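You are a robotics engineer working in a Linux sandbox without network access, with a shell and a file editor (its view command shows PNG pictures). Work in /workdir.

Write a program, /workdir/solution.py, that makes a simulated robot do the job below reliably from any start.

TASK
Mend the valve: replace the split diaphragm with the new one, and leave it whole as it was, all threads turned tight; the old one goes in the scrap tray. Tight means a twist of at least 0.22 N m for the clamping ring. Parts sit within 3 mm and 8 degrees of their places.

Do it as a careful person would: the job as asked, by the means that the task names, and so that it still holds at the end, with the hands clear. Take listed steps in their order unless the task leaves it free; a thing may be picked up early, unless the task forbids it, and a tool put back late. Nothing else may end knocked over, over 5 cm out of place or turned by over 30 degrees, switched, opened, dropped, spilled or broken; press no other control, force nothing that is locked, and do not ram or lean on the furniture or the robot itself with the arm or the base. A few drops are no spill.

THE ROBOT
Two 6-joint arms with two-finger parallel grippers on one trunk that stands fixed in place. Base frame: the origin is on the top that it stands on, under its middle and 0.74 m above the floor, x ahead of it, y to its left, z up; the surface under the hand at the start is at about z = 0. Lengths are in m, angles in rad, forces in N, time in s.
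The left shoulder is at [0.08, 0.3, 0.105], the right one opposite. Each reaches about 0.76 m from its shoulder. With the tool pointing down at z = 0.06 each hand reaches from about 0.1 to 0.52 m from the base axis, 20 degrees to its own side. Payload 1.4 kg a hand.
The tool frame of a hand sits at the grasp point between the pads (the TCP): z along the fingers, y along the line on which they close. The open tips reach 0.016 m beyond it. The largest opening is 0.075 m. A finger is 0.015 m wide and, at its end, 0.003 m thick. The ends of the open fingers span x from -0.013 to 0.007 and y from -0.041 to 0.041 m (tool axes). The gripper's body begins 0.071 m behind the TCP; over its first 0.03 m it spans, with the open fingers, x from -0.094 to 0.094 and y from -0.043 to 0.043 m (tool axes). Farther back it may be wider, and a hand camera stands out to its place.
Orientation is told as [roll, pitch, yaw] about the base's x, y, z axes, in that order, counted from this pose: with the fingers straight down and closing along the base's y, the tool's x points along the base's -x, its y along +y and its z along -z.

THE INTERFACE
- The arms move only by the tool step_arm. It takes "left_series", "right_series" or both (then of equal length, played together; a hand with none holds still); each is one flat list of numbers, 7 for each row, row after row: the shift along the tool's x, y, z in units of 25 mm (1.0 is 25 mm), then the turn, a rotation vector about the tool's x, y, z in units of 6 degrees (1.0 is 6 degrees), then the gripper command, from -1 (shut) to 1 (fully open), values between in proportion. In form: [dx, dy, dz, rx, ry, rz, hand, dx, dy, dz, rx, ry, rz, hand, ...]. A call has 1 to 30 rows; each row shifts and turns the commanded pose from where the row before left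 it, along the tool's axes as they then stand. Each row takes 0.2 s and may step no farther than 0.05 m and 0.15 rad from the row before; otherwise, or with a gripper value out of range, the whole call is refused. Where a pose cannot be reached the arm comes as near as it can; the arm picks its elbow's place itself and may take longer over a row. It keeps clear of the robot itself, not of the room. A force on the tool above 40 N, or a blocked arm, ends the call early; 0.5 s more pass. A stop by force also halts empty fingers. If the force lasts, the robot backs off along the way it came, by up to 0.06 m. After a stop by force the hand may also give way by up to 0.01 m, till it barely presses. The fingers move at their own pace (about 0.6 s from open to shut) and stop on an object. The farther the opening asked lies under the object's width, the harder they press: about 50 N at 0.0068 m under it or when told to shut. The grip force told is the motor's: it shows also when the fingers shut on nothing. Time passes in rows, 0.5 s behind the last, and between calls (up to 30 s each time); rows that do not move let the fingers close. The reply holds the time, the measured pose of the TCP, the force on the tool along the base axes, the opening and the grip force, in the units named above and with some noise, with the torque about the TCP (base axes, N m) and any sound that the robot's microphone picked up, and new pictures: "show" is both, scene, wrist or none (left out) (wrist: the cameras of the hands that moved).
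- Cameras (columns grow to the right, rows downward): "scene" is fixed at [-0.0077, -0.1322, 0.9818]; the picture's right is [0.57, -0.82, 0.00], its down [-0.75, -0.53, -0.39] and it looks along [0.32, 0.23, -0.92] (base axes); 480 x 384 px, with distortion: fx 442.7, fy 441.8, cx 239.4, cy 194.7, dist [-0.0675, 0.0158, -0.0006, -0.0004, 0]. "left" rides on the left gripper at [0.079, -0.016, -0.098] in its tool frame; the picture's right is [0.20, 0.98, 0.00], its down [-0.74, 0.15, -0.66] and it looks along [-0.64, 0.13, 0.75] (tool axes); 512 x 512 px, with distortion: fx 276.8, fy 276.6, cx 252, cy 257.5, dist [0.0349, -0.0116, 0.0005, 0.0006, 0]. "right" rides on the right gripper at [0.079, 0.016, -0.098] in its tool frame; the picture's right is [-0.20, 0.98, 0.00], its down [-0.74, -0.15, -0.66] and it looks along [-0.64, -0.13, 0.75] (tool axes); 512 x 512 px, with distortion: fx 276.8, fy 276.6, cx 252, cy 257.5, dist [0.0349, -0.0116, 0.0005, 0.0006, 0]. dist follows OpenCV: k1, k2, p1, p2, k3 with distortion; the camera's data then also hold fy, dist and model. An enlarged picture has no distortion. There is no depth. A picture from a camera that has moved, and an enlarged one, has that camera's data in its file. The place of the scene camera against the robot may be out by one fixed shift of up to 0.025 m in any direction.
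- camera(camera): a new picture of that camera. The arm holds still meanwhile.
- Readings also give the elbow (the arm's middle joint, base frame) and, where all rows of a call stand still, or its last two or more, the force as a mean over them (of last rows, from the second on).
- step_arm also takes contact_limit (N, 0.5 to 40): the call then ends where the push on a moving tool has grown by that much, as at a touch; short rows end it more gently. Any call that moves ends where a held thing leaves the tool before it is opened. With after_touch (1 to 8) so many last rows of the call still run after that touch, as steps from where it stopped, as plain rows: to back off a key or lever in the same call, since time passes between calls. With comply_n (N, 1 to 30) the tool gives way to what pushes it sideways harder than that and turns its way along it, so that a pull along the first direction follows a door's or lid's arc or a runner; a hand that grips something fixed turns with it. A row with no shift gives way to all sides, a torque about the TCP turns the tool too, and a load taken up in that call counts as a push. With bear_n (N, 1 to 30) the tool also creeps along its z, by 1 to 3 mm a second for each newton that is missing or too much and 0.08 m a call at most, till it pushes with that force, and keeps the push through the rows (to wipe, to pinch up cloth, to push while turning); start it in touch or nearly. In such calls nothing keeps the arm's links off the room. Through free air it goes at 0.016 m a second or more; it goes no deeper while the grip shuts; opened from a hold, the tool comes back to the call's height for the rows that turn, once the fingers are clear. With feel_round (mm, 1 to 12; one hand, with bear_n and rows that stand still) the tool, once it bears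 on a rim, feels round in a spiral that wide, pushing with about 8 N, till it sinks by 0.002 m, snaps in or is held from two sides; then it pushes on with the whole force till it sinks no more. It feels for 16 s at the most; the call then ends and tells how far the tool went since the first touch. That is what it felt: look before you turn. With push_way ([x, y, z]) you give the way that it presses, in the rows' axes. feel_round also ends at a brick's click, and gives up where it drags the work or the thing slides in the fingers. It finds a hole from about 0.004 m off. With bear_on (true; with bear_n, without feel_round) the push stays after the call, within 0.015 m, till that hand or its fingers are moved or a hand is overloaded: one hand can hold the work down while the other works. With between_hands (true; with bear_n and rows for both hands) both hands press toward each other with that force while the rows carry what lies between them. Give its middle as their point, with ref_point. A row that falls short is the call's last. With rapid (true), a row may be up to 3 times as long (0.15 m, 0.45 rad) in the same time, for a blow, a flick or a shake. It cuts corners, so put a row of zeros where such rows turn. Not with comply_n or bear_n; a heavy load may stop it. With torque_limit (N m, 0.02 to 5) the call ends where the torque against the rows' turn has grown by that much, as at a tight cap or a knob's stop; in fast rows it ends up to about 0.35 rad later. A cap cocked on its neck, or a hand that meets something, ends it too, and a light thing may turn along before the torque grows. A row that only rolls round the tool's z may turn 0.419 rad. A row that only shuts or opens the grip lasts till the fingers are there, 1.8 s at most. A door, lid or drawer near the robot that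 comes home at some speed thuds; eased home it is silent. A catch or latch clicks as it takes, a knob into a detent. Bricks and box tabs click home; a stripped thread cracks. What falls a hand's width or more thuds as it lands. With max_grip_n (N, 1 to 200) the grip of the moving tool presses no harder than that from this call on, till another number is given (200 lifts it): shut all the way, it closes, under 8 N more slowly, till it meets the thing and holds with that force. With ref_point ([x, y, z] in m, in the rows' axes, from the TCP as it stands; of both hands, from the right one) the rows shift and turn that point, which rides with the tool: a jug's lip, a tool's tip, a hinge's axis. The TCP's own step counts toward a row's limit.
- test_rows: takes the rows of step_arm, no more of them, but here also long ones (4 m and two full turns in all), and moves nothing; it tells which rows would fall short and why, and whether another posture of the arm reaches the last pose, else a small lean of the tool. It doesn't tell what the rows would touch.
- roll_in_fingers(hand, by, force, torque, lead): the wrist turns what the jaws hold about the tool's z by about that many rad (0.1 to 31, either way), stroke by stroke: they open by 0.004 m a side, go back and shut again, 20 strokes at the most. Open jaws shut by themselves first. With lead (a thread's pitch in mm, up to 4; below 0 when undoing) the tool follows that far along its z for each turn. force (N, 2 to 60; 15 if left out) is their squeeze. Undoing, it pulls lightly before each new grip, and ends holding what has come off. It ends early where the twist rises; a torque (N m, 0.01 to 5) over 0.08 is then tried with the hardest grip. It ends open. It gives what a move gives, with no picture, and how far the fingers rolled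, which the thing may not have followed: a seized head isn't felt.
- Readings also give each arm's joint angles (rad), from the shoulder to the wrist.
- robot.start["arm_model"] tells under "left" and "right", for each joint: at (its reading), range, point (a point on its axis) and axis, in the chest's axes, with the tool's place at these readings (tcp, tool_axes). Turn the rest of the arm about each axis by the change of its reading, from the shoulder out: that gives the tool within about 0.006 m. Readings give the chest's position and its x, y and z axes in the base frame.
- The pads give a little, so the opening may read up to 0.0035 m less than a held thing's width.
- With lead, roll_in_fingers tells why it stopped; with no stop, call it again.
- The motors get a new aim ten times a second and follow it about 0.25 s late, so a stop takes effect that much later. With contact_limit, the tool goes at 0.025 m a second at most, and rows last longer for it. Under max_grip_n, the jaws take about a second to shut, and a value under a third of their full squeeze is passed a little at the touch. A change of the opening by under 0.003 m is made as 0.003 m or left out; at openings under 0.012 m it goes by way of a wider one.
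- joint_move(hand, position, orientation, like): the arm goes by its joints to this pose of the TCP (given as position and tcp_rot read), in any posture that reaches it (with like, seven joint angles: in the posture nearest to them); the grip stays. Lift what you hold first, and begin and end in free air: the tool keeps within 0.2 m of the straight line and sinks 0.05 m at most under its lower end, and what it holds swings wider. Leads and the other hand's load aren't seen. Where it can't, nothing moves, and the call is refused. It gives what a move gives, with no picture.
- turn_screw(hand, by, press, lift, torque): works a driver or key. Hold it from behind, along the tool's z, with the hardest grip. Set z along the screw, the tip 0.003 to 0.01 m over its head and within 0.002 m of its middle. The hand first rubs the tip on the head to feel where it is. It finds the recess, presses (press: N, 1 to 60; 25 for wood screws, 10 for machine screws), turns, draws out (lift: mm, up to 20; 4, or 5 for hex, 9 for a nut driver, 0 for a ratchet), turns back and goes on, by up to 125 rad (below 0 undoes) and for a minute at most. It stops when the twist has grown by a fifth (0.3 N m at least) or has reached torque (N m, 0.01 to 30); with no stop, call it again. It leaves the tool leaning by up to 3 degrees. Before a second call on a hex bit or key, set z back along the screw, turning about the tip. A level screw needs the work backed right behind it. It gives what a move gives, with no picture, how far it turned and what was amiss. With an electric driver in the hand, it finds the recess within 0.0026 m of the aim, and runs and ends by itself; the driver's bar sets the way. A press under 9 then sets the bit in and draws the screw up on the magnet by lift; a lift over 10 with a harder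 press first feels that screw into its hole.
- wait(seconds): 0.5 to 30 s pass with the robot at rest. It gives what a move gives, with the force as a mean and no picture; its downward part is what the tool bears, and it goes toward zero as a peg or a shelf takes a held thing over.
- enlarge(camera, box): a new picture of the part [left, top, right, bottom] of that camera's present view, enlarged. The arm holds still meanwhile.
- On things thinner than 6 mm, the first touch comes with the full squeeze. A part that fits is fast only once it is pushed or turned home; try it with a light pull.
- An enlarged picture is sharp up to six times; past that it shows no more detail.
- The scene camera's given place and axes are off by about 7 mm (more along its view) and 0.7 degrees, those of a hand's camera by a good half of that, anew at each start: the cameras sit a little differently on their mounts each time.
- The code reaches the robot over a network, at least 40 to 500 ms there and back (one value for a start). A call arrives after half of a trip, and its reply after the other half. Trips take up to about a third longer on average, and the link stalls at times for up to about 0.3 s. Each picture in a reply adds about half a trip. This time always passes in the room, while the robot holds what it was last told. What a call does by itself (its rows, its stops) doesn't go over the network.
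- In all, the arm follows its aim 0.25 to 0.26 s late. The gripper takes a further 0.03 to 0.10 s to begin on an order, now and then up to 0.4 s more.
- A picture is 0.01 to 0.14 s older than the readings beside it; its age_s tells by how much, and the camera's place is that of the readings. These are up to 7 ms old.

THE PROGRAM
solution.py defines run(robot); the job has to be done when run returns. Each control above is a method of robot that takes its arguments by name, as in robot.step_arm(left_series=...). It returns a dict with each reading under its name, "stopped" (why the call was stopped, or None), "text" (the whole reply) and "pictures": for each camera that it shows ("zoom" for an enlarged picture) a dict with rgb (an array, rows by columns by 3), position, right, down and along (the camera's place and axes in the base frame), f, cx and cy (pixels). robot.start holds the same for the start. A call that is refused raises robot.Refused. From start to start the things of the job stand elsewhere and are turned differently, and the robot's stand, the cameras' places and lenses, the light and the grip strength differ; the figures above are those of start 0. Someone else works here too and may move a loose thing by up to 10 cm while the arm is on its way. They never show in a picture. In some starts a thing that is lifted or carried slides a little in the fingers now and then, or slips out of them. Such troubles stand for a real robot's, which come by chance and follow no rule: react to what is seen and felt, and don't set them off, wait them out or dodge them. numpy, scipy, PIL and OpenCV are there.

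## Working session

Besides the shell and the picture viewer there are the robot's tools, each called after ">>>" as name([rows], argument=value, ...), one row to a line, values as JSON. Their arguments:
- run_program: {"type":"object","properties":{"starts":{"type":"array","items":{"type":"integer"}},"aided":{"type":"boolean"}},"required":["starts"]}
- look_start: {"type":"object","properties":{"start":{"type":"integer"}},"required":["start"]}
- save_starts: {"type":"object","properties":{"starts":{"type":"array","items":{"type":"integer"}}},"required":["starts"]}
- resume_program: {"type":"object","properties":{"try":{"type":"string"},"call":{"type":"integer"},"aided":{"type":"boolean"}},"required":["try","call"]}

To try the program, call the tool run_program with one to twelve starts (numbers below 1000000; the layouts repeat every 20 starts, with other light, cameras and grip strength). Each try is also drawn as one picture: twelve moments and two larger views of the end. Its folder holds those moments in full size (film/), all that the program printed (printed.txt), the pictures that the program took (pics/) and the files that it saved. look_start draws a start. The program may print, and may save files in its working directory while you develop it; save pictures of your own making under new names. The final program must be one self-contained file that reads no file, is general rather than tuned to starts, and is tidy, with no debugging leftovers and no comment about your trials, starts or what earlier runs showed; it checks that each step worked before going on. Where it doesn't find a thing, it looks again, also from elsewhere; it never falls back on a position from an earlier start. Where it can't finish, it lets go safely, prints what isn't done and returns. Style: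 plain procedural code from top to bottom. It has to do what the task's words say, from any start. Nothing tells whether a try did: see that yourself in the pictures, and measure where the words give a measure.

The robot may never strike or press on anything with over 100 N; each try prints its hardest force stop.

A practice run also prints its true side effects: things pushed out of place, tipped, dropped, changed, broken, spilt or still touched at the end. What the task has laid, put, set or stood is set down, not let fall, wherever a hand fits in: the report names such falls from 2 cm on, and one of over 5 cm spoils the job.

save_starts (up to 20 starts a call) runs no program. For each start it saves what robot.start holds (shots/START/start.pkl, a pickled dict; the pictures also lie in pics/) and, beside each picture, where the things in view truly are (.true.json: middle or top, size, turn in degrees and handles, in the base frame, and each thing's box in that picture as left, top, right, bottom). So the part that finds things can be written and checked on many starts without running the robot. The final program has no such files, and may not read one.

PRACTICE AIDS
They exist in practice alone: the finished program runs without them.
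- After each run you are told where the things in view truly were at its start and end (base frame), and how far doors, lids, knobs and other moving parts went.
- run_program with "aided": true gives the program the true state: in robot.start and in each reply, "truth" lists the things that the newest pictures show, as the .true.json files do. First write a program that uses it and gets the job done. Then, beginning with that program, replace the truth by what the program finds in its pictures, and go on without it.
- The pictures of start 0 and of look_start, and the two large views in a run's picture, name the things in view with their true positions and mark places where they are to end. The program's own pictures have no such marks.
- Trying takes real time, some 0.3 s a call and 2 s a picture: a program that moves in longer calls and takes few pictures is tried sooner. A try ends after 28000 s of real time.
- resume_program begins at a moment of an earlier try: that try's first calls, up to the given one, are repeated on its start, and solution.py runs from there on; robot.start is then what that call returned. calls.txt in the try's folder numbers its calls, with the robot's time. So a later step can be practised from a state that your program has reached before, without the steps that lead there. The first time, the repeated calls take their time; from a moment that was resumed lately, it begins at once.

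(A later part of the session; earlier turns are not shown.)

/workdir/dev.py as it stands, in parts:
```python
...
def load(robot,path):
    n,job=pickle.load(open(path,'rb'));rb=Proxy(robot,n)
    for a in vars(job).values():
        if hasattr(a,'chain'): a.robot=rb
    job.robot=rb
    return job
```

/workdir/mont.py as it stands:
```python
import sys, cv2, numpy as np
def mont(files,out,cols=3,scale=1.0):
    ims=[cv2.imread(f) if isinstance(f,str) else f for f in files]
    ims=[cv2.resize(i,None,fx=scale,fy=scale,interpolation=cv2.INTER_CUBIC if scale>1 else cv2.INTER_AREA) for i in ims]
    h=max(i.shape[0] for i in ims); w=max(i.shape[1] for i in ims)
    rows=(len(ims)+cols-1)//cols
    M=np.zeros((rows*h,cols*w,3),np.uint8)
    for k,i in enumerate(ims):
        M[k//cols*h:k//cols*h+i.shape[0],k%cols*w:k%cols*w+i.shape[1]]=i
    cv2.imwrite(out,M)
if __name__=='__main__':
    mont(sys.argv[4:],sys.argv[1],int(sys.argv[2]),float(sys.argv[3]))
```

View /workdir/v/a.png

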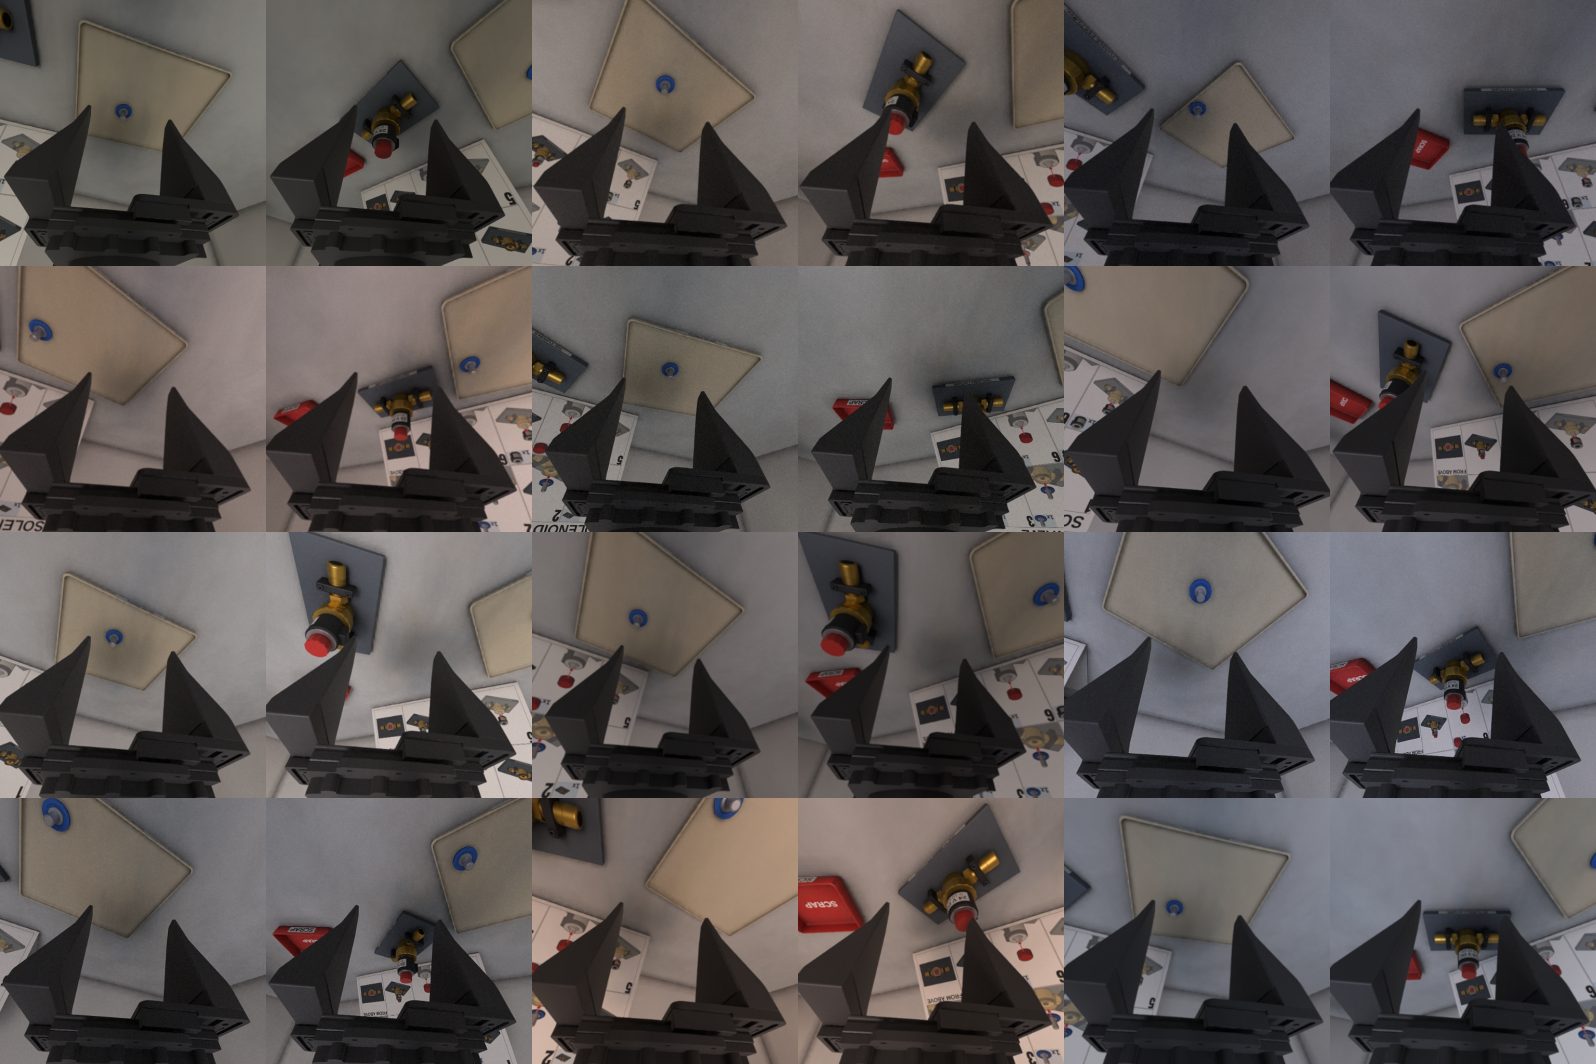

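```bash
cd /workdir && python - <<'EOF'
import pickle,numpy as np,cv2,glob
from mont import mont
ims=[]
for s in (21,22,24,25,28,29,30,33,34,36,38,39):
    ch,out=pickle.load(open(f'runs/018_start{s}/survey.pkl','rb'))
    im=out[1]['pic']['rgb'].astype(np.float32)
    w=np.median(im[:230].reshape(-1,3),0)
    for k in (0,1):
        I=cv2.GaussianBlur(out[k]['pic']['rgb'].astype(np.float32),(0,0),1.5)/w
        S=I.sum(2)+1e-3
        y=(I[...,0]-I[...,2])/S
        v=cv2.applyColorMap(np.clip(128+y*1270,0,255).astype('uint8'),cv2.COLORMAP_JET)[:330]
        ims.append(v)
    print(s,w,[round(float(np.median(o['pic']['rgb'][430:470,200:300])),1) for o in out])
mont(ims,'v/a.png',6,.52)
EOF
```

```text
21 [99. 95. 85.] [28.0, 25.0, 28.0]
22 [105.  95.  86.] [23.0, 23.0, 27.0]
24 [94. 93. 99.] [19.0, 20.0, 16.0]
25 [135. 120. 115.] [25.0, 27.0, 25.0]
28 [109. 107. 106.] [23.0, 26.0, 25.0]
29 [107.  98.  91.] [16.0, 18.0, 21.0]
30 [139. 132. 124.] [30.0, 38.0, 31.0]
33 [88. 80. 71.] [23.0, 21.0, 22.0]
34 [119. 119. 130.] [29.0, 28.0, 27.0]
36 [114. 111. 113.] [24.0, 26.0, 24.0]
38 [136. 119. 113.] [27.0, 30.0, 28.0]
39 [120. 121. 130.] [28.0, 30.0, 29.0]
```

View /workdir/v/a.png

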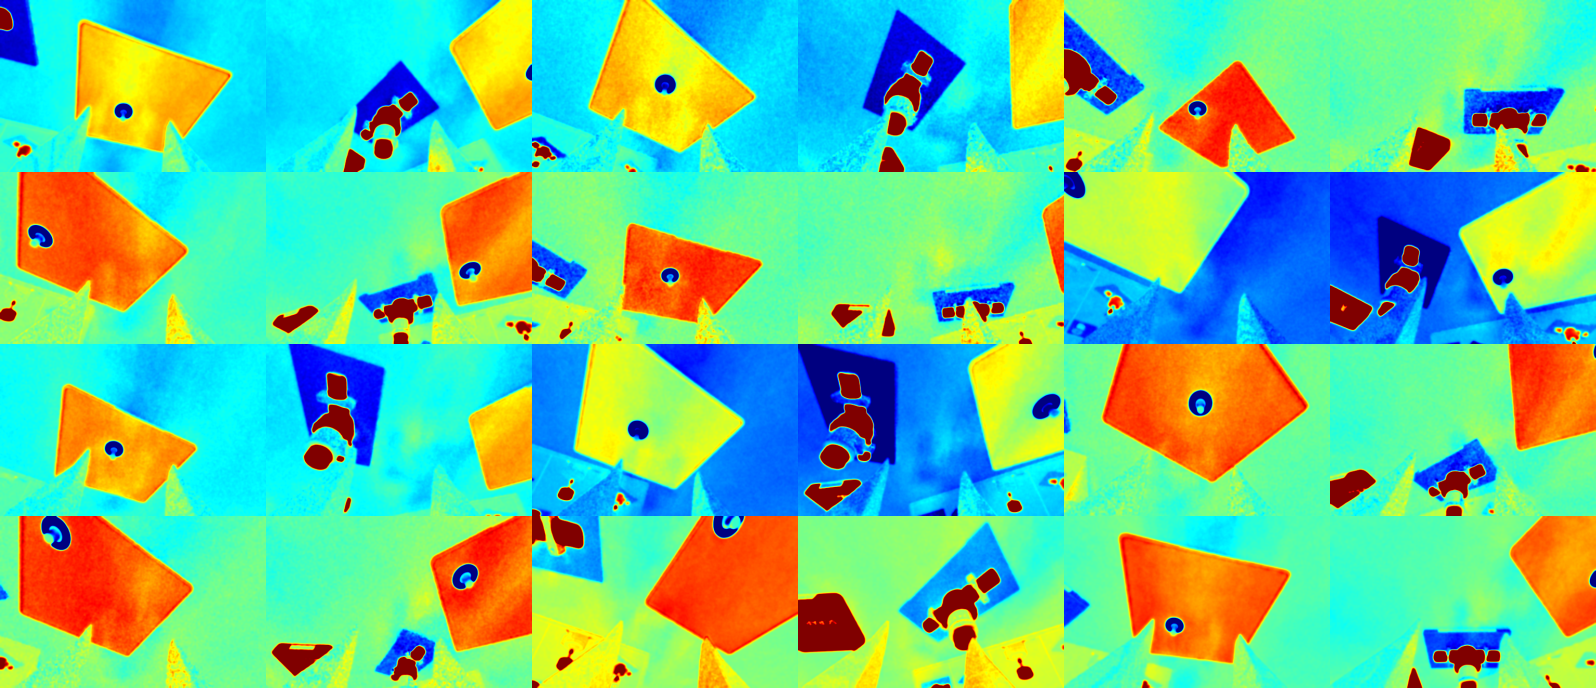

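```bash
cd /workdir && ls && cat core.py
```

```text
Ts.pkl
Ts2.pkl
__pycache__
bundle.py
core.py
core_job.py
core_vis.py
dev.py
hdr.py
lib0.py
mont.py
pics
runs
shots
show.py
snaps.py
solution.py
start0
t1.py
t2.py
t3.py
t4.py
t5.py
t6.py
t7.py
v
vis.py
from types import SimpleNamespace

import cv2
import numpy as np
from numpy.linalg import inv, norm
from scipy.optimize import least_squares
from scipy.spatial.transform import Rotation

DOWN = np.diag([-1.0, 1.0, -1.0])
JOINTS = [0, 1, 3, 4, 5, 6]
FULL_OPEN = 0.075
SAME = np.eye(4)


class Trouble(Exception):
    """A step that did not work and cannot be put right."""


# ---------------------------------------------------------------- frames

def turn(vector):
    return cv2.Rodrigues(np.array(vector, float))[0]


def frame(R=None, p=(0, 0, 0)):
    T = np.eye(4)
    T[:3, 3] = p
    if R is not None:
        T[:3, :3] = R
    return T


def shift(x=0.0, y=0.0, z=0.0):
    return frame(None, (x, y, z))


def spin(angle):
    return frame(turn([0, 0, angle]))


def twist(x):
    return frame(turn(x[3:6]), x[:3])


def apply(T, points):
    return np.asarray(points, float) @ T[:3, :3].T + T[:3, 3]


def rotvec(R):
    return Rotation.from_matrix(R).as_rotvec()


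def nearest_rotation(M):
    U, _, Vt = np.linalg.svd(M)
    return U @ Vt


def difference(A, B):
    """Shift and turn, along the base axes, that take pose A to pose B."""
    return np.r_[B[:3, 3] - A[:3, 3], rotvec(B[:3, :3] @ A[:3, :3].T)]


def wrap(angle):
    return (angle + np.pi) % (2 * np.pi) - np.pi


def downward(p, yaw, pitch=0.0):
    """Tool pose at p with the fingers down; a negative pitch leans them forward."""
    return frame(turn([0, 0, yaw]) @ turn([0, pitch, 0]) @ DOWN, p)


def yaw_of(T):
    return np.arctan2(-T[0, 1], T[1, 1])


# ---------------------------------------------------------------- kinematics

def read_chain(start, hand):
    model = start["arm_model"][hand]
    chest = np.array(start["chest position"])
    axes = np.array(model["axis"])[JOINTS]
    return SimpleNamespace(
        at=np.array(model["at"])[JOINTS], range=np.array(model["range"])[JOINTS],
        points=np.array(model["point"])[JOINTS] + chest, axes=axes / norm(axes, axis=1)[:, None],
        tool=frame(nearest_rotation(np.array(model["tool_axes"]).T), np.array(model["tcp"]) + chest))


def forward(chain, q, jacobian=False):
    T, axes, points = np.eye(4), [], []
    for axis, point, angle in zip(chain.axes, chain.points, q - chain.at):
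        axes.append(T[:3, :3] @ axis)
        points.append(apply(T, point))
        R = turn(axis * angle)
        T = T @ frame(R, point - R @ point)
    T = T @ chain.tool
    if jacobian:
        return T, np.vstack([np.cross(axes, T[:3, 3] - points).T, np.transpose(axes)])
    return T


def inverse(chain, T, q):
    """Joint angles near q for the pose T, or None."""
    q = np.array(q, float)
    for _ in range(40):
        now, J = forward(chain, q, True)
        error = difference(now, T)
        if np.abs(error).max() < 1e-6:
            return q
        step = np.linalg.solve(J.T @ J + 1e-6 * np.eye(6), J.T @ error)
        q += step * min(1, 0.3 / np.abs(step).max())
    return None


# ---------------------------------------------------------------- moving

def new_arm(robot, hand):
    arm = SimpleNamespace(robot=robot, hand=hand, chain=read_chain(robot.start, hand), opening=FULL_OPEN,
                          bias=np.zeros(6), slack=np.array([0.007, 0.014, 0.015, 0.010, 0.010, 0.011]), synced=True)
    take_readings(arm, robot.start)
    arm.aim = arm.q.copy()
    picture = robot.start["pictures"][hand]
    arm.mount = inv(forward(arm.chain, arm.q)) @ camera_pose(picture)
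    arm.lens = {key: value for key, value in picture.items() if key != "rgb"}
    return arm


def take_readings(arm, reply):
    hand = arm.hand
    R = Rotation.from_euler("xyz", reply[hand + "_tcp_rot"]).as_matrix() @ DOWN
    rough = np.array(reply[hand + "_joint angles"])[JOINTS]
    q = inverse(arm.chain, frame(R, reply[hand + "_position"]), rough)
    arm.q = rough if q is None else q
    arm.width = reply[hand + "_width"]
    arm.force = np.array(reply.get(hand + "_mean force", reply[hand + "_wrist_force"]))
    arm.reply = reply
    return reply


def tool_pose(arm):
    return forward(arm.chain, arm.q + arm.bias)


def joints_for(arm, T, near=None):
    """Joint readings at which the tool truly stands at T."""
    q = inverse(arm.chain, T, (arm.q if near is None else near) + arm.bias)
    if q is None:
        raise Trouble("a pose is out of reach")
    return q - arm.bias


def play(arm, aims, rest=0, **options):
    """Send a list of joint aims as rows, then as many rows that stand still."""
    grip = 2 * arm.opening / FULL_OPEN - 1
    wanted, aims = aims, [arm.aim]
    for q in wanted:
        q = np.clip(q, arm.chain.range[:, 0] + 0.003, arm.chain.range[:, 1] - 0.003)
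        step = difference(forward(arm.chain, aims[-1]), forward(arm.chain, q))
        aims += list(np.linspace(aims[-1], q, 2 + int(max(norm(step[:3]) / 0.045, norm(step[3:]) / 0.14)))[1:])
    aims = aims[1:] + [aims[-1]] * rest
    for first in range(0, len(aims), 30):
        rows, before = [], forward(arm.chain, arm.aim)
        for q in aims[first:first + 30]:
            after = forward(arm.chain, q)
            step = inv(before) @ after
            rows += [*(step[:3, 3] / 0.025), *(rotvec(step[:3, :3]) / np.radians(6)), grip]
            before, arm.aim = after, q
        reply = take_readings(arm, arm.robot.step_arm(**{arm.hand + "_series": [float(x) for x in rows]}, **options))
        if reply["stopped"]:
            arm.aim, arm.synced = arm.q.copy(), False
            return False
    return True


def line(arm, T, speed, spin_rate=0.55):
    """Joint readings, row by row, along the straight way from the tool's pose to T."""
    start = tool_pose(arm)
    way = difference(start, T)
    count = int(max(1, np.ceil(norm(way[:3]) / speed / 0.2), np.ceil(norm(way[3:]) / spin_rate / 0.2)))
    path = [arm.q]
    for part in np.arange(1, count + 1) / count:
        path.append(joints_for(arm, frame(turn(way[3:] * part) @ start[:3, :3], start[:3, 3] + way[:3] * part), path[-1]))


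def lead(arm, path):
    """Aims that run ahead of the path by the play that each joint's friction takes up."""
    steps = np.diff(path, axis=0)
    moving = np.clip(np.abs(path - path[0]).max(0) / 0.002, 0, 1)
    return list(path[1:] + np.sign(steps) * arm.slack * moving)


def move(arm, T, speed=0.12, rest=0, **options):
    return play(arm, lead(arm, line(arm, T, speed)), rest, **options)


def settle(arm, T, within=0.0004, tries=6):
    """Bring the tool to T against the joints' friction, and leave the motors slack there."""
    goal = joints_for(arm, T)
    for _ in range(tries):
        off = difference(tool_pose(arm), T)
        if norm(off[:2]) < within and abs(off[2]) < 2 * within and norm(off[3:]) < 0.008:
            break
        error, pull, before = goal - arm.q, arm.aim - arm.q, arm.q
        way = np.sign(error) * (np.abs(error) > 0.0007)
        pull = way * np.maximum(way * pull, 0.9 * arm.slack)
        play(arm, [np.where(way != 0, goal + pull, arm.q + 0.5 * (arm.aim - arm.q))], rest=4)
        moved = way * (arm.q - before) > 0.002
        arm.slack = np.where(moved, np.clip(0.6 * arm.slack + 0.4 * way * (arm.aim - arm.q), 0.003, 0.04), arm.slack)
    play(arm, [arm.q + 0.3 * (arm.aim - arm.q)])


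def resync(arm):
    """Give the arm an absolute aim, where a stop has left its aim unknown."""
    T = forward(arm.chain, arm.q)
    orientation = Rotation.from_matrix(T[:3, :3] @ DOWN).as_euler("xyz")
    arm.aim, arm.synced = arm.q.copy(), True
    take_readings(arm, arm.robot.joint_move(hand=arm.hand, position=T[:3, 3].tolist(), orientation=orientation.tolist(),
                                            like=arm.reply[arm.hand + "_joint angles"]))


def set_fingers(arm, opening, **options):
    arm.opening = opening
    play(arm, [], rest=3, **options)


# ---------------------------------------------------------------- pictures

def camera_pose(picture):
    return frame(nearest_rotation(np.array([picture["right"], picture["down"], picture["along"]]).T), picture["position"])


def pixels(picture, X):
    x, y = X[..., 0] / X[..., 2], X[..., 1] / X[..., 2]
    if "dist" in picture:
        k1, k2, p1, p2, k3 = picture["dist"]
        r2 = np.minimum(x * x + y * y, 2.5)
        k = 1 + k1 * r2 + k2 * r2 ** 2 + k3 * r2 ** 3
        x, y = x * k + 2 * p1 * x * y + p2 * (r2 + 2 * x * x), y * k + p1 * (r2 + 2 * y * y) + 2 * p2 * x * y
    return np.stack([picture["f"] * x + picture["cx"], picture.get("fy", picture["f"]) * y + picture["cy"]], -1)


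def close_up(arm, points, least=90):
    """An enlarged picture of the hand's camera round points given in its own frame."""
    uv = np.clip(pixels(arm.lens, np.asarray(points)), 0, 511)
    half = min(256, max(least / 2, np.ptp(uv, axis=0).max() / 2 + 8))
    u, v = np.clip((uv.min(0) + uv.max(0)) / 2, half, 512 - half)
    box = [int(u - half), int(v - half), int(u + half), int(v + half)]
    return arm.robot.enlarge(camera=arm.hand, box=box)["pictures"]["zoom"]
```

```bash
cd /workdir && cat core_vis.py && cat core_job.py && cat hdr.py && cat dev.py
```

```text
def balanced(pic):
    if 'img' not in pic:
        im=pic['rgb'].astype(np.float32)
        px=im[::4,::4].reshape(-1,3); l=px.mean(1)
        px=px[(l>np.percentile(l,50))]
        ch=px/px.sum(1,keepdims=True)
        g=np.median(px[np.abs(ch-np.median(ch,0)).sum(1)<0.05],0)
        pic['img']=im/g
    return pic['img']
CH=dict(dark=[-1/3,-1/3,-1/3],light=[1/3,1/3,1/3],brass=[.6,.4,-1],red=[1,-.5,-.5],blue=[-.8,-.2,1],any=[0,0,0])
def sample(img,uv):
    s=uv.shape[:-1]; uv=uv.reshape(s[0],-1,2).astype(np.float32)
    return cv2.remap(img,uv[...,0],uv[...,1],cv2.INTER_LINEAR,borderMode=cv2.BORDER_REPLICATE).reshape(*s,-1)
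def hidden(P,eye,solids):
    out=np.zeros(len(P),bool)
    for kind,F,dims in solids:
        A=apply(inv(F),P); d=apply(inv(F),eye)-A
        d=np.where(np.abs(d)<1e-9,1e-9,d)
        if kind=='cyl':
            r,z0,z1=dims; r-=3e-4;z0+=3e-4;z1-=3e-4
            a=(d[:,:2]**2).sum(1);b=(A[:,:2]*d[:,:2]).sum(1);c=(A[:,:2]**2).sum(1)-r*r
            s=np.sqrt(np.maximum(b*b-a*c,0))
            t=np.sort([(z0-A[:,2])/d[:,2],(z1-A[:,2])/d[:,2]],0)
            lo=np.maximum((-b-s)/a,t[0]);hi=np.minimum((-b+s)/a,t[1])
        else:
            t=np.sort([(np.array(dims[0])+3e-4-A)/d,(np.array(dims[1])-3e-4-A)/d],0)
            lo=t[0].max(1);hi=t[1].min(1)
        out|=np.minimum(hi,1)>np.maximum(lo,0)
    return out
I4=np.eye(4)
def contours(edges,eye,gap=0.002):
    """points, tangents, inward points, channel, index"""
    out=[]
    for k,(kind,F,dims,ch) in enumerate(edges):
        e=apply(inv(F),eye)
        if kind=='side':
            hx,hy,z0,z1=dims
            y=np.linspace(-1,1,int(hy/gap))*(hy-0.004)
            P=np.c_[y*0+hx,y,y*0+(z1 if e[0]<hx else z0)]
            T=P*0+[0,1,0];N=P*0+[-1,0,0]
        elif kind=='line':
            a,b,n=np.array(dims,float)
            P=np.linspace(a,b,max(2,int(np.linalg.norm(b-a)/gap*1.5)));T=P*0+(b-a)/np.linalg.norm(b-a);N=P*0+n
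        elif kind=='limb':
            r,z0,z1=dims
            a0=np.arctan2(e[1],e[0]);da=np.arccos(min(1,r/np.hypot(*e[:2])))
            z=np.linspace(z0,z1,max(2,int((z1-z0)/gap*1.5)))
            a=np.r_[z*0+a0+da,z*0+a0-da]
            N=-np.c_[np.cos(a),np.sin(a),a*0];P=-r*N+np.r_[z,z][:,None]*[0,0,1];T=P*0+[0,0,1]
        else:
            r,z=dims
            a=np.linspace(0,2*np.pi,max(10,int(2*np.pi*r/gap*1.5)),endpoint=False)
            N=-np.c_[np.cos(a),np.sin(a),a*0];P=-r*N+[0,0,z];T=np.c_[-np.sin(a),np.cos(a),a*0]
            facing=((P-e)*N).sum(1)>0
            keep={'rim':a>-1,'far':~facing,'near':facing}[kind]
            P,T,N=P[keep],T[keep],N[keep]
        out.append((apply(F,P),T@F[:3,:3].T,N@F[:3,:3].T,np.tile(CH[ch],(len(P),1)),np.full(len(P),k)))
    return [np.concatenate(x) for x in zip(*out)]
def find_edges(pic,X,Xt,Xn,ch,reach,mask=None):
    u=pixels(pic,X);t=pixels(pic,X+1e-4*Xt)-u;t/=np.linalg.norm(t,axis=1,keepdims=True)+1e-12
    n=np.c_[-t[:,1],t[:,0]];n*=np.sign(((pixels(pic,X+1e-4*Xn)-u)*n).sum(1))[:,None]
    s=np.arange(-reach-3,reach+3.01,0.5)
    uv=u[:,None,None]+s[None,:,None,None]*n[:,None,None]+np.array([-2,-1,0,1,2.])[None,None,:,None]*t[:,None,None]
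    prof=sample(balanced(pic),uv).mean(2)
    k=np.arange(-6,7)*.5;w=k*np.exp(-k*k/2/1.0**2);w/=np.abs(w).sum()/2
    g=np.lib.stride_tricks.sliding_window_view(prof,13,axis=1)@w
    resp=np.where(np.abs(ch).sum(1)[:,None]>0,(g*ch[:,None]).sum(2),np.linalg.norm(g,axis=2)/1.7)
    H,W=pic['rgb'].shape[:2]
    ok=(u>4).all(1)&(u<[W-5,H-5]).all(1)&(X[:,2]>0.02)
    return u,n,s[6:-6],resp,ok
def pick(s,resp,sigma,least=0.02):
    peak=np.zeros_like(resp,bool);peak[:,1:-1]=(resp[:,1:-1]>resp[:,:-2])&(resp[:,1:-1]>=resp[:,2:])&(resp[:,1:-1]>least)
    sc=np.where(peak,np.sqrt(np.maximum(resp,0))*np.exp(-s**2/2/sigma**2),0)
    i=np.clip(sc.argmax(1),1,len(s)-2);j=np.arange(len(i))
    a,b,c=resp[j,i-1],resp[j,i],resp[j,i+1]
    return s[i]+0.25*(a-c)/np.minimum(a-2*b+c,-1e-9)*peak[j,i],np.where(peak[j,i],b,0)
def matches(pic,T,edges,solids,reach,blocked=None):
    eye=inv(T)[:3,3]
    P,Tn,N,ch,idx=contours(edges,eye)
    v=~hidden(P,eye,solids)
    if blocked is not None: v&=~blocked(apply(T,P))
    P,Tn,N,ch,idx=P[v],Tn[v],N[v],ch[v],idx[v]
    u,n,s,resp,ok=find_edges(pic,apply(T,P),Tn@T[:3,:3].T,N@T[:3,:3].T,ch,reach)
    d,st=pick(s,resp,reach*0.6)
    return P[ok],u[ok],n[ok],d[ok],st[ok],idx[ok]
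def fit(pics,T,edges,solids,sig,reaches=(12,8,5,3,3),blocked=None,pivot=(0,0,0)):
    T0=T.copy();x=np.zeros(6);pivot=np.array(pivot,float)
    def at(x): return T0@frame(None,pivot+x[:3])@frame(turn(x[3:]))@frame(None,-pivot)
    W0=np.diag(1/np.array(sig,float)**2)
    for reach in reaches:
        T=at(x);Js=[];ds=[];ws=[]
        for pic in pics:
            P,u,n,d,st,idx=matches(pic,T,edges,solids,reach,blocked)
            Js.append(np.stack([((pixels(pic,apply(at(x+e*1e-5),P))-u)*n).sum(1)/1e-5 for e in np.eye(6)],1));ds.append(d);ws.append(np.minimum(st/0.08,1))
        J,d,w0=np.vstack(Js),np.concatenate(ds),np.concatenate(ws)
        dx=np.zeros(6)
        for c in np.geomspace(reach,max(0.7,reach/6),6):
            w=w0/(1+((d-J@dx)/c)**2)**2
            H=J.T@(J*w[:,None])+W0
            dx=np.linalg.solve(H,J.T@(w*d)-W0@x)
        x=x+dx
    res=d-J@dx;good=(np.abs(res)<1.5)&(w0>0)
    return at(x),good.mean() if len(d) else 0,np.sqrt(np.mean(res[good]**2)),np.sqrt(np.diag(inv(H)))

def finger_edges(width):
    edges=[]
    for s in (1,-1):
        A=np.array([.006,s*(width/2+.00298),.013]);B=np.array([.00624,s*(width/2+.00774),-.01409]);C=np.array([.00639,s*(width/2+.02322),-.051])
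        edges+=[('line',I4,(A+(B-A)*.06,A+(B-A)*.92,[0,-s,0]),'dark'),('line',I4,(B+(C-B)*.06,B+(C-B)*.85,[0,-s,0]),'dark')]
        edges+=[('line',I4,([.006,s*(width/2+.0007),.013],[.006,s*(width/2+.0013),.013],[0,0,-1]),'dark')]
    return edges

def finger_cover(arm,margin=0.001):
    """test: which camera-frame points lie behind the gripper"""
    w=arm.width/2;mount=arm.mount
    def cover(X):
        A=apply(mount,X);eye=mount[:3,3];d=eye-A
        out=np.zeros(len(A),bool)
        for s in (1,-1):
            # half spaces n.x<=c
            for planes in ([([1,0,0],.0065),([0,0,1],.0135),([0,-s,0],-w),([0,s,.176],w+.0053),([-1,0,.75],.014),([0,0,-1],.016)],
                           [([1,0,0],.0065),([0,0,1],-.013),([0,-s,0],-w),([0,s,.42],w+.002),([-1,0,.75],.014),([0,0,-1],.1)]):
                n=np.array([p[0] for p in planes],float);c=np.array([p[1] for p in planes])+margin*norm(n,axis=1)
                den=d@n.T;den=np.where(np.abs(den)<1e-9,1e-9,den);t=(c-A@n.T)/den
                out|=np.where(den>0,t,1).min(1).clip(None,1)>np.where(den<0,t,0).max(1).clip(0)
        return out
    return cover

def calibrate_mount(arm,picture=None):
    edges=finger_edges(arm.width);nominal=inv(arm.mount)
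    if picture is None: picture=arm.robot.start['pictures'][arm.hand]
    T=max((fit([picture],nominal@shift(*d),edges,[],[.004]*3+[.004]*3,(12,8,5,3,2)) for d in [[0,0,0],[.004,0,.003],[-.004,0,-.003]]),key=lambda a:a[1])[0]
    z=close_up(arm,apply(T,np.concatenate([e[2][:2] for e in edges])))
    T,g,rms,sd=fit([z],frame(nominal[:3,:3],T[:3,3]),edges,[],[.004]*3+[.004]*3,(6,4,3,2))
    print('mount',g,rms,inv(T)[:3,3]-arm.mount[:3,3])
    arm.mount=inv(T)

PX=[frame(turn([0,s*np.pi/2,0]),[0,0,.0258]) for s in(1,-1)]
BODY_E=[('side',spin(k*np.pi/2),((.085,.055) if k%2==0 else (.055,.085))+(.0054,.0145),'dark') for k in range(4)]
BODY_E+=[('limb',F,(.01032,0.052,0.063),'brass') for F in PX]
BODY_E+=[('rim',shift(sx*.03854,sy*.01703),(.00126,.0409),'dark') for sx in(1,-1) for sy in (1,-1)]
BODY_S=[('cyl',F,(.0103,0,0.068)) for F in PX]+[('box',spin(a),([.034,-.022,0],[.043,.022,.039])) for a in(0,np.pi)]+[('cyl',I4,(.022,.01,.048))]
STACK_S=[('cyl',I4,(.013,.097,.111)),('cyl',I4,(.0195,.059,.096)),('cyl',I4,(.025,.039,.059)),('box',I4,([-.01,0,.06],[.01,.027,.09]))]
CAP_E=[('far',I4,(.0126,0.111),'red'),('limb',I4,(.0126,0.099,0.11),'red'),('near',I4,(.0126,.0984),'red')]

def recalibrate(job):
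    arm=job.arm
    def misfit(x):
        valve=shift(*x[6:9])@spin(x[9]);out=[]
        for q,seen in job.looks:
            out.append(difference(forward(arm.chain,q+x[:6]),valve@seen)/([.0004]*3+[.003]*3))
        return np.r_[np.concatenate(out),x[:6]/[.015,.015,.015,.05,.05,.05],x[8]/.001]
    r=least_squares(misfit,np.r_[arm.bias,job.valve[:3,3],np.arctan2(job.valve[1,0],job.valve[0,0])],x_scale=.01,loss='soft_l1',f_scale=2)
    x=r.x
    job.valve=shift(*x[6:9])@spin(x[9]);job.bias=x[:6]
    print('  calib',np.round(x*1000,1),'rms',round(np.sqrt(np.mean(r.fun**2)),2))

def look_at_valve(job,edges=(),solids=STACK_S,reaches=(10,6,4,3),learn=True):
    arm=job.arm
    T0=inv(tool_pose(arm)@arm.mount)@job.valve
    pic=close_up(arm,apply(T0,[[x,y,.014] for x in(-.09,.09) for y in(-.06,.06)]+[[0,0,.13]]))
    T,g,rms,sd=fit([pic],T0,BODY_E+list(edges),BODY_S+list(solids),[.02]*3+[.1]*3,reaches,finger_cover(arm,.002))
    seen=inv(T)@inv(arm.mount)
    print('  look',round(g,2),round(rms,2),'surprise',np.round(difference(tool_pose(arm),job.valve@seen)*1000,1),'tool in valve',np.round(seen[:3,3]*1000,1))
    job.last=(pic,T)
    if learn:
        job.looks.append((arm.q.copy(),seen));recalibrate(job)
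    arm.bias=inverse(arm.chain,job.valve@seen,arm.q+arm.bias)-arm.q
import sys; sys.path.insert(0,'/workdir')
from dev import *
for _f in ('core.py','core_vis.py','core_job.py'): exec(compile(open('/workdir/'+_f).read(),_f,'exec'))
def st(arm,tag=''):
    r=arm.reply;h=arm.hand
    print(tag,f"n={arm.robot.n} t={r['clock']} p={np.round(tool_pose(arm)[:3,3]*1000,1)} yaw={yaw_of(tool_pose(arm)):.3f} F={arm.force} T={r[h+'_wrist_torque']} w={r[h+'_width']} ff={r[h+'_finger_force']} pull={np.round((arm.aim-arm.q)*1000)}")
SNAPS=[]
def snap(job,tag,pts=None,least=120):
    arm=job.arm
    pic=close_up(arm,apply(inv(arm.mount),pts or [[0,0,-.01],[0,0,.05]]),least)
    SNAPS.append(dict(tag=tag,pic=pic,cam=tool_pose(arm)@arm.mount,mount=arm.mount,valve=job.valve,width=arm.width,q=arm.q))
    pickle.dump(SNAPS,open('snaps.pkl','wb'))
LOG=[]
_play=play
def play(arm,aims,rest=0,**o):
    r=_play(arm,aims,rest,**o)
    LOG.append(dict(q=arm.q.copy(),aim=arm.aim.copy(),F=arm.force.copy(),T=np.array(arm.reply[arm.hand+'_wrist_torque']),t=arm.reply['clock'],rest=rest))
    pickle.dump((arm.chain,LOG),open('log.pkl','wb'))
    return r
def truth(arm,name):
    for t in arm.reply.get('truth',[]):
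        if t['name']==name: return t
def tr(job,*names):
    r=job.arm.robot.camera(camera='scene')
    for t in r.get('truth',[]):
        if any(n in t['name'] for n in names): print('   T',t['name'],t['centre'],t['size'],t['yaw'],t.get('tilt'))
def az(p): return np.arctan2(p[1]-.3,p[0]-.06)
def over(p,z,yaw=None): return downward([p[0],p[1],z],az(p) if yaw is None else yaw)@shift(-.001)
def set_down(arm,T,tag):
    move(arm,shift(z=.012)@T,speed=.06,rest=2)
    for d in (0.004,.008,.012):
        move(arm,shift(z=-d)@T,speed=.015,rest=3);st(arm,tag+' down')
        if tool_pose(arm)[2,3]-(T[2,3]-d)>.002: break
    play(arm,[arm.q+.3*(arm.aim-arm.q)],rest=1)
import sys,pickle,os,time
import numpy as np
np.set_printoptions(precision=4,suppress=True,linewidth=200,legacy='1.25')
class Proxy:
    def __init__(s,robot,n=0):
        s._r=robot;s.n=n;s.start=robot.start;s.Refused=robot.Refused;s.log=[];s.verbose=False
    def __getattr__(s,name):
        f=getattr(s._r,name)
        def g(**kw):
            s.n+=1
            r=f(**kw)
            odd={k:v for k,v in r.items() if not k.startswith(('left_','right_','chest','left joints','right joints')) and k not in('text','clock','pictures','truth','taken') and v is not None and 'times;' not in k}
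            if odd: print(f'    [{s.n} {name}]',str(odd)[:500])
            s.last=r
            return r
        return g
def save(job,name):
    arms=[a for a in vars(job).values() if hasattr(a,'chain')]
    rb=arms[0].robot
    for a in arms: a.robot=None
    keep=getattr(job,'robot',None);job.robot=None
    pickle.dump((rb.n,job),open(name+'.pkl','wb'))
    job.robot=keep
    for a in arms: a.robot=rb
    print('CHECKPOINT',name,'call',rb.n)
def load(robot,path):
    n,job=pickle.load(open(path,'rb'));rb=Proxy(robot,n)
    for a in vars(job).values():
        if hasattr(a,'chain'): a.robot=rb
    job.robot=rb
    return job
```

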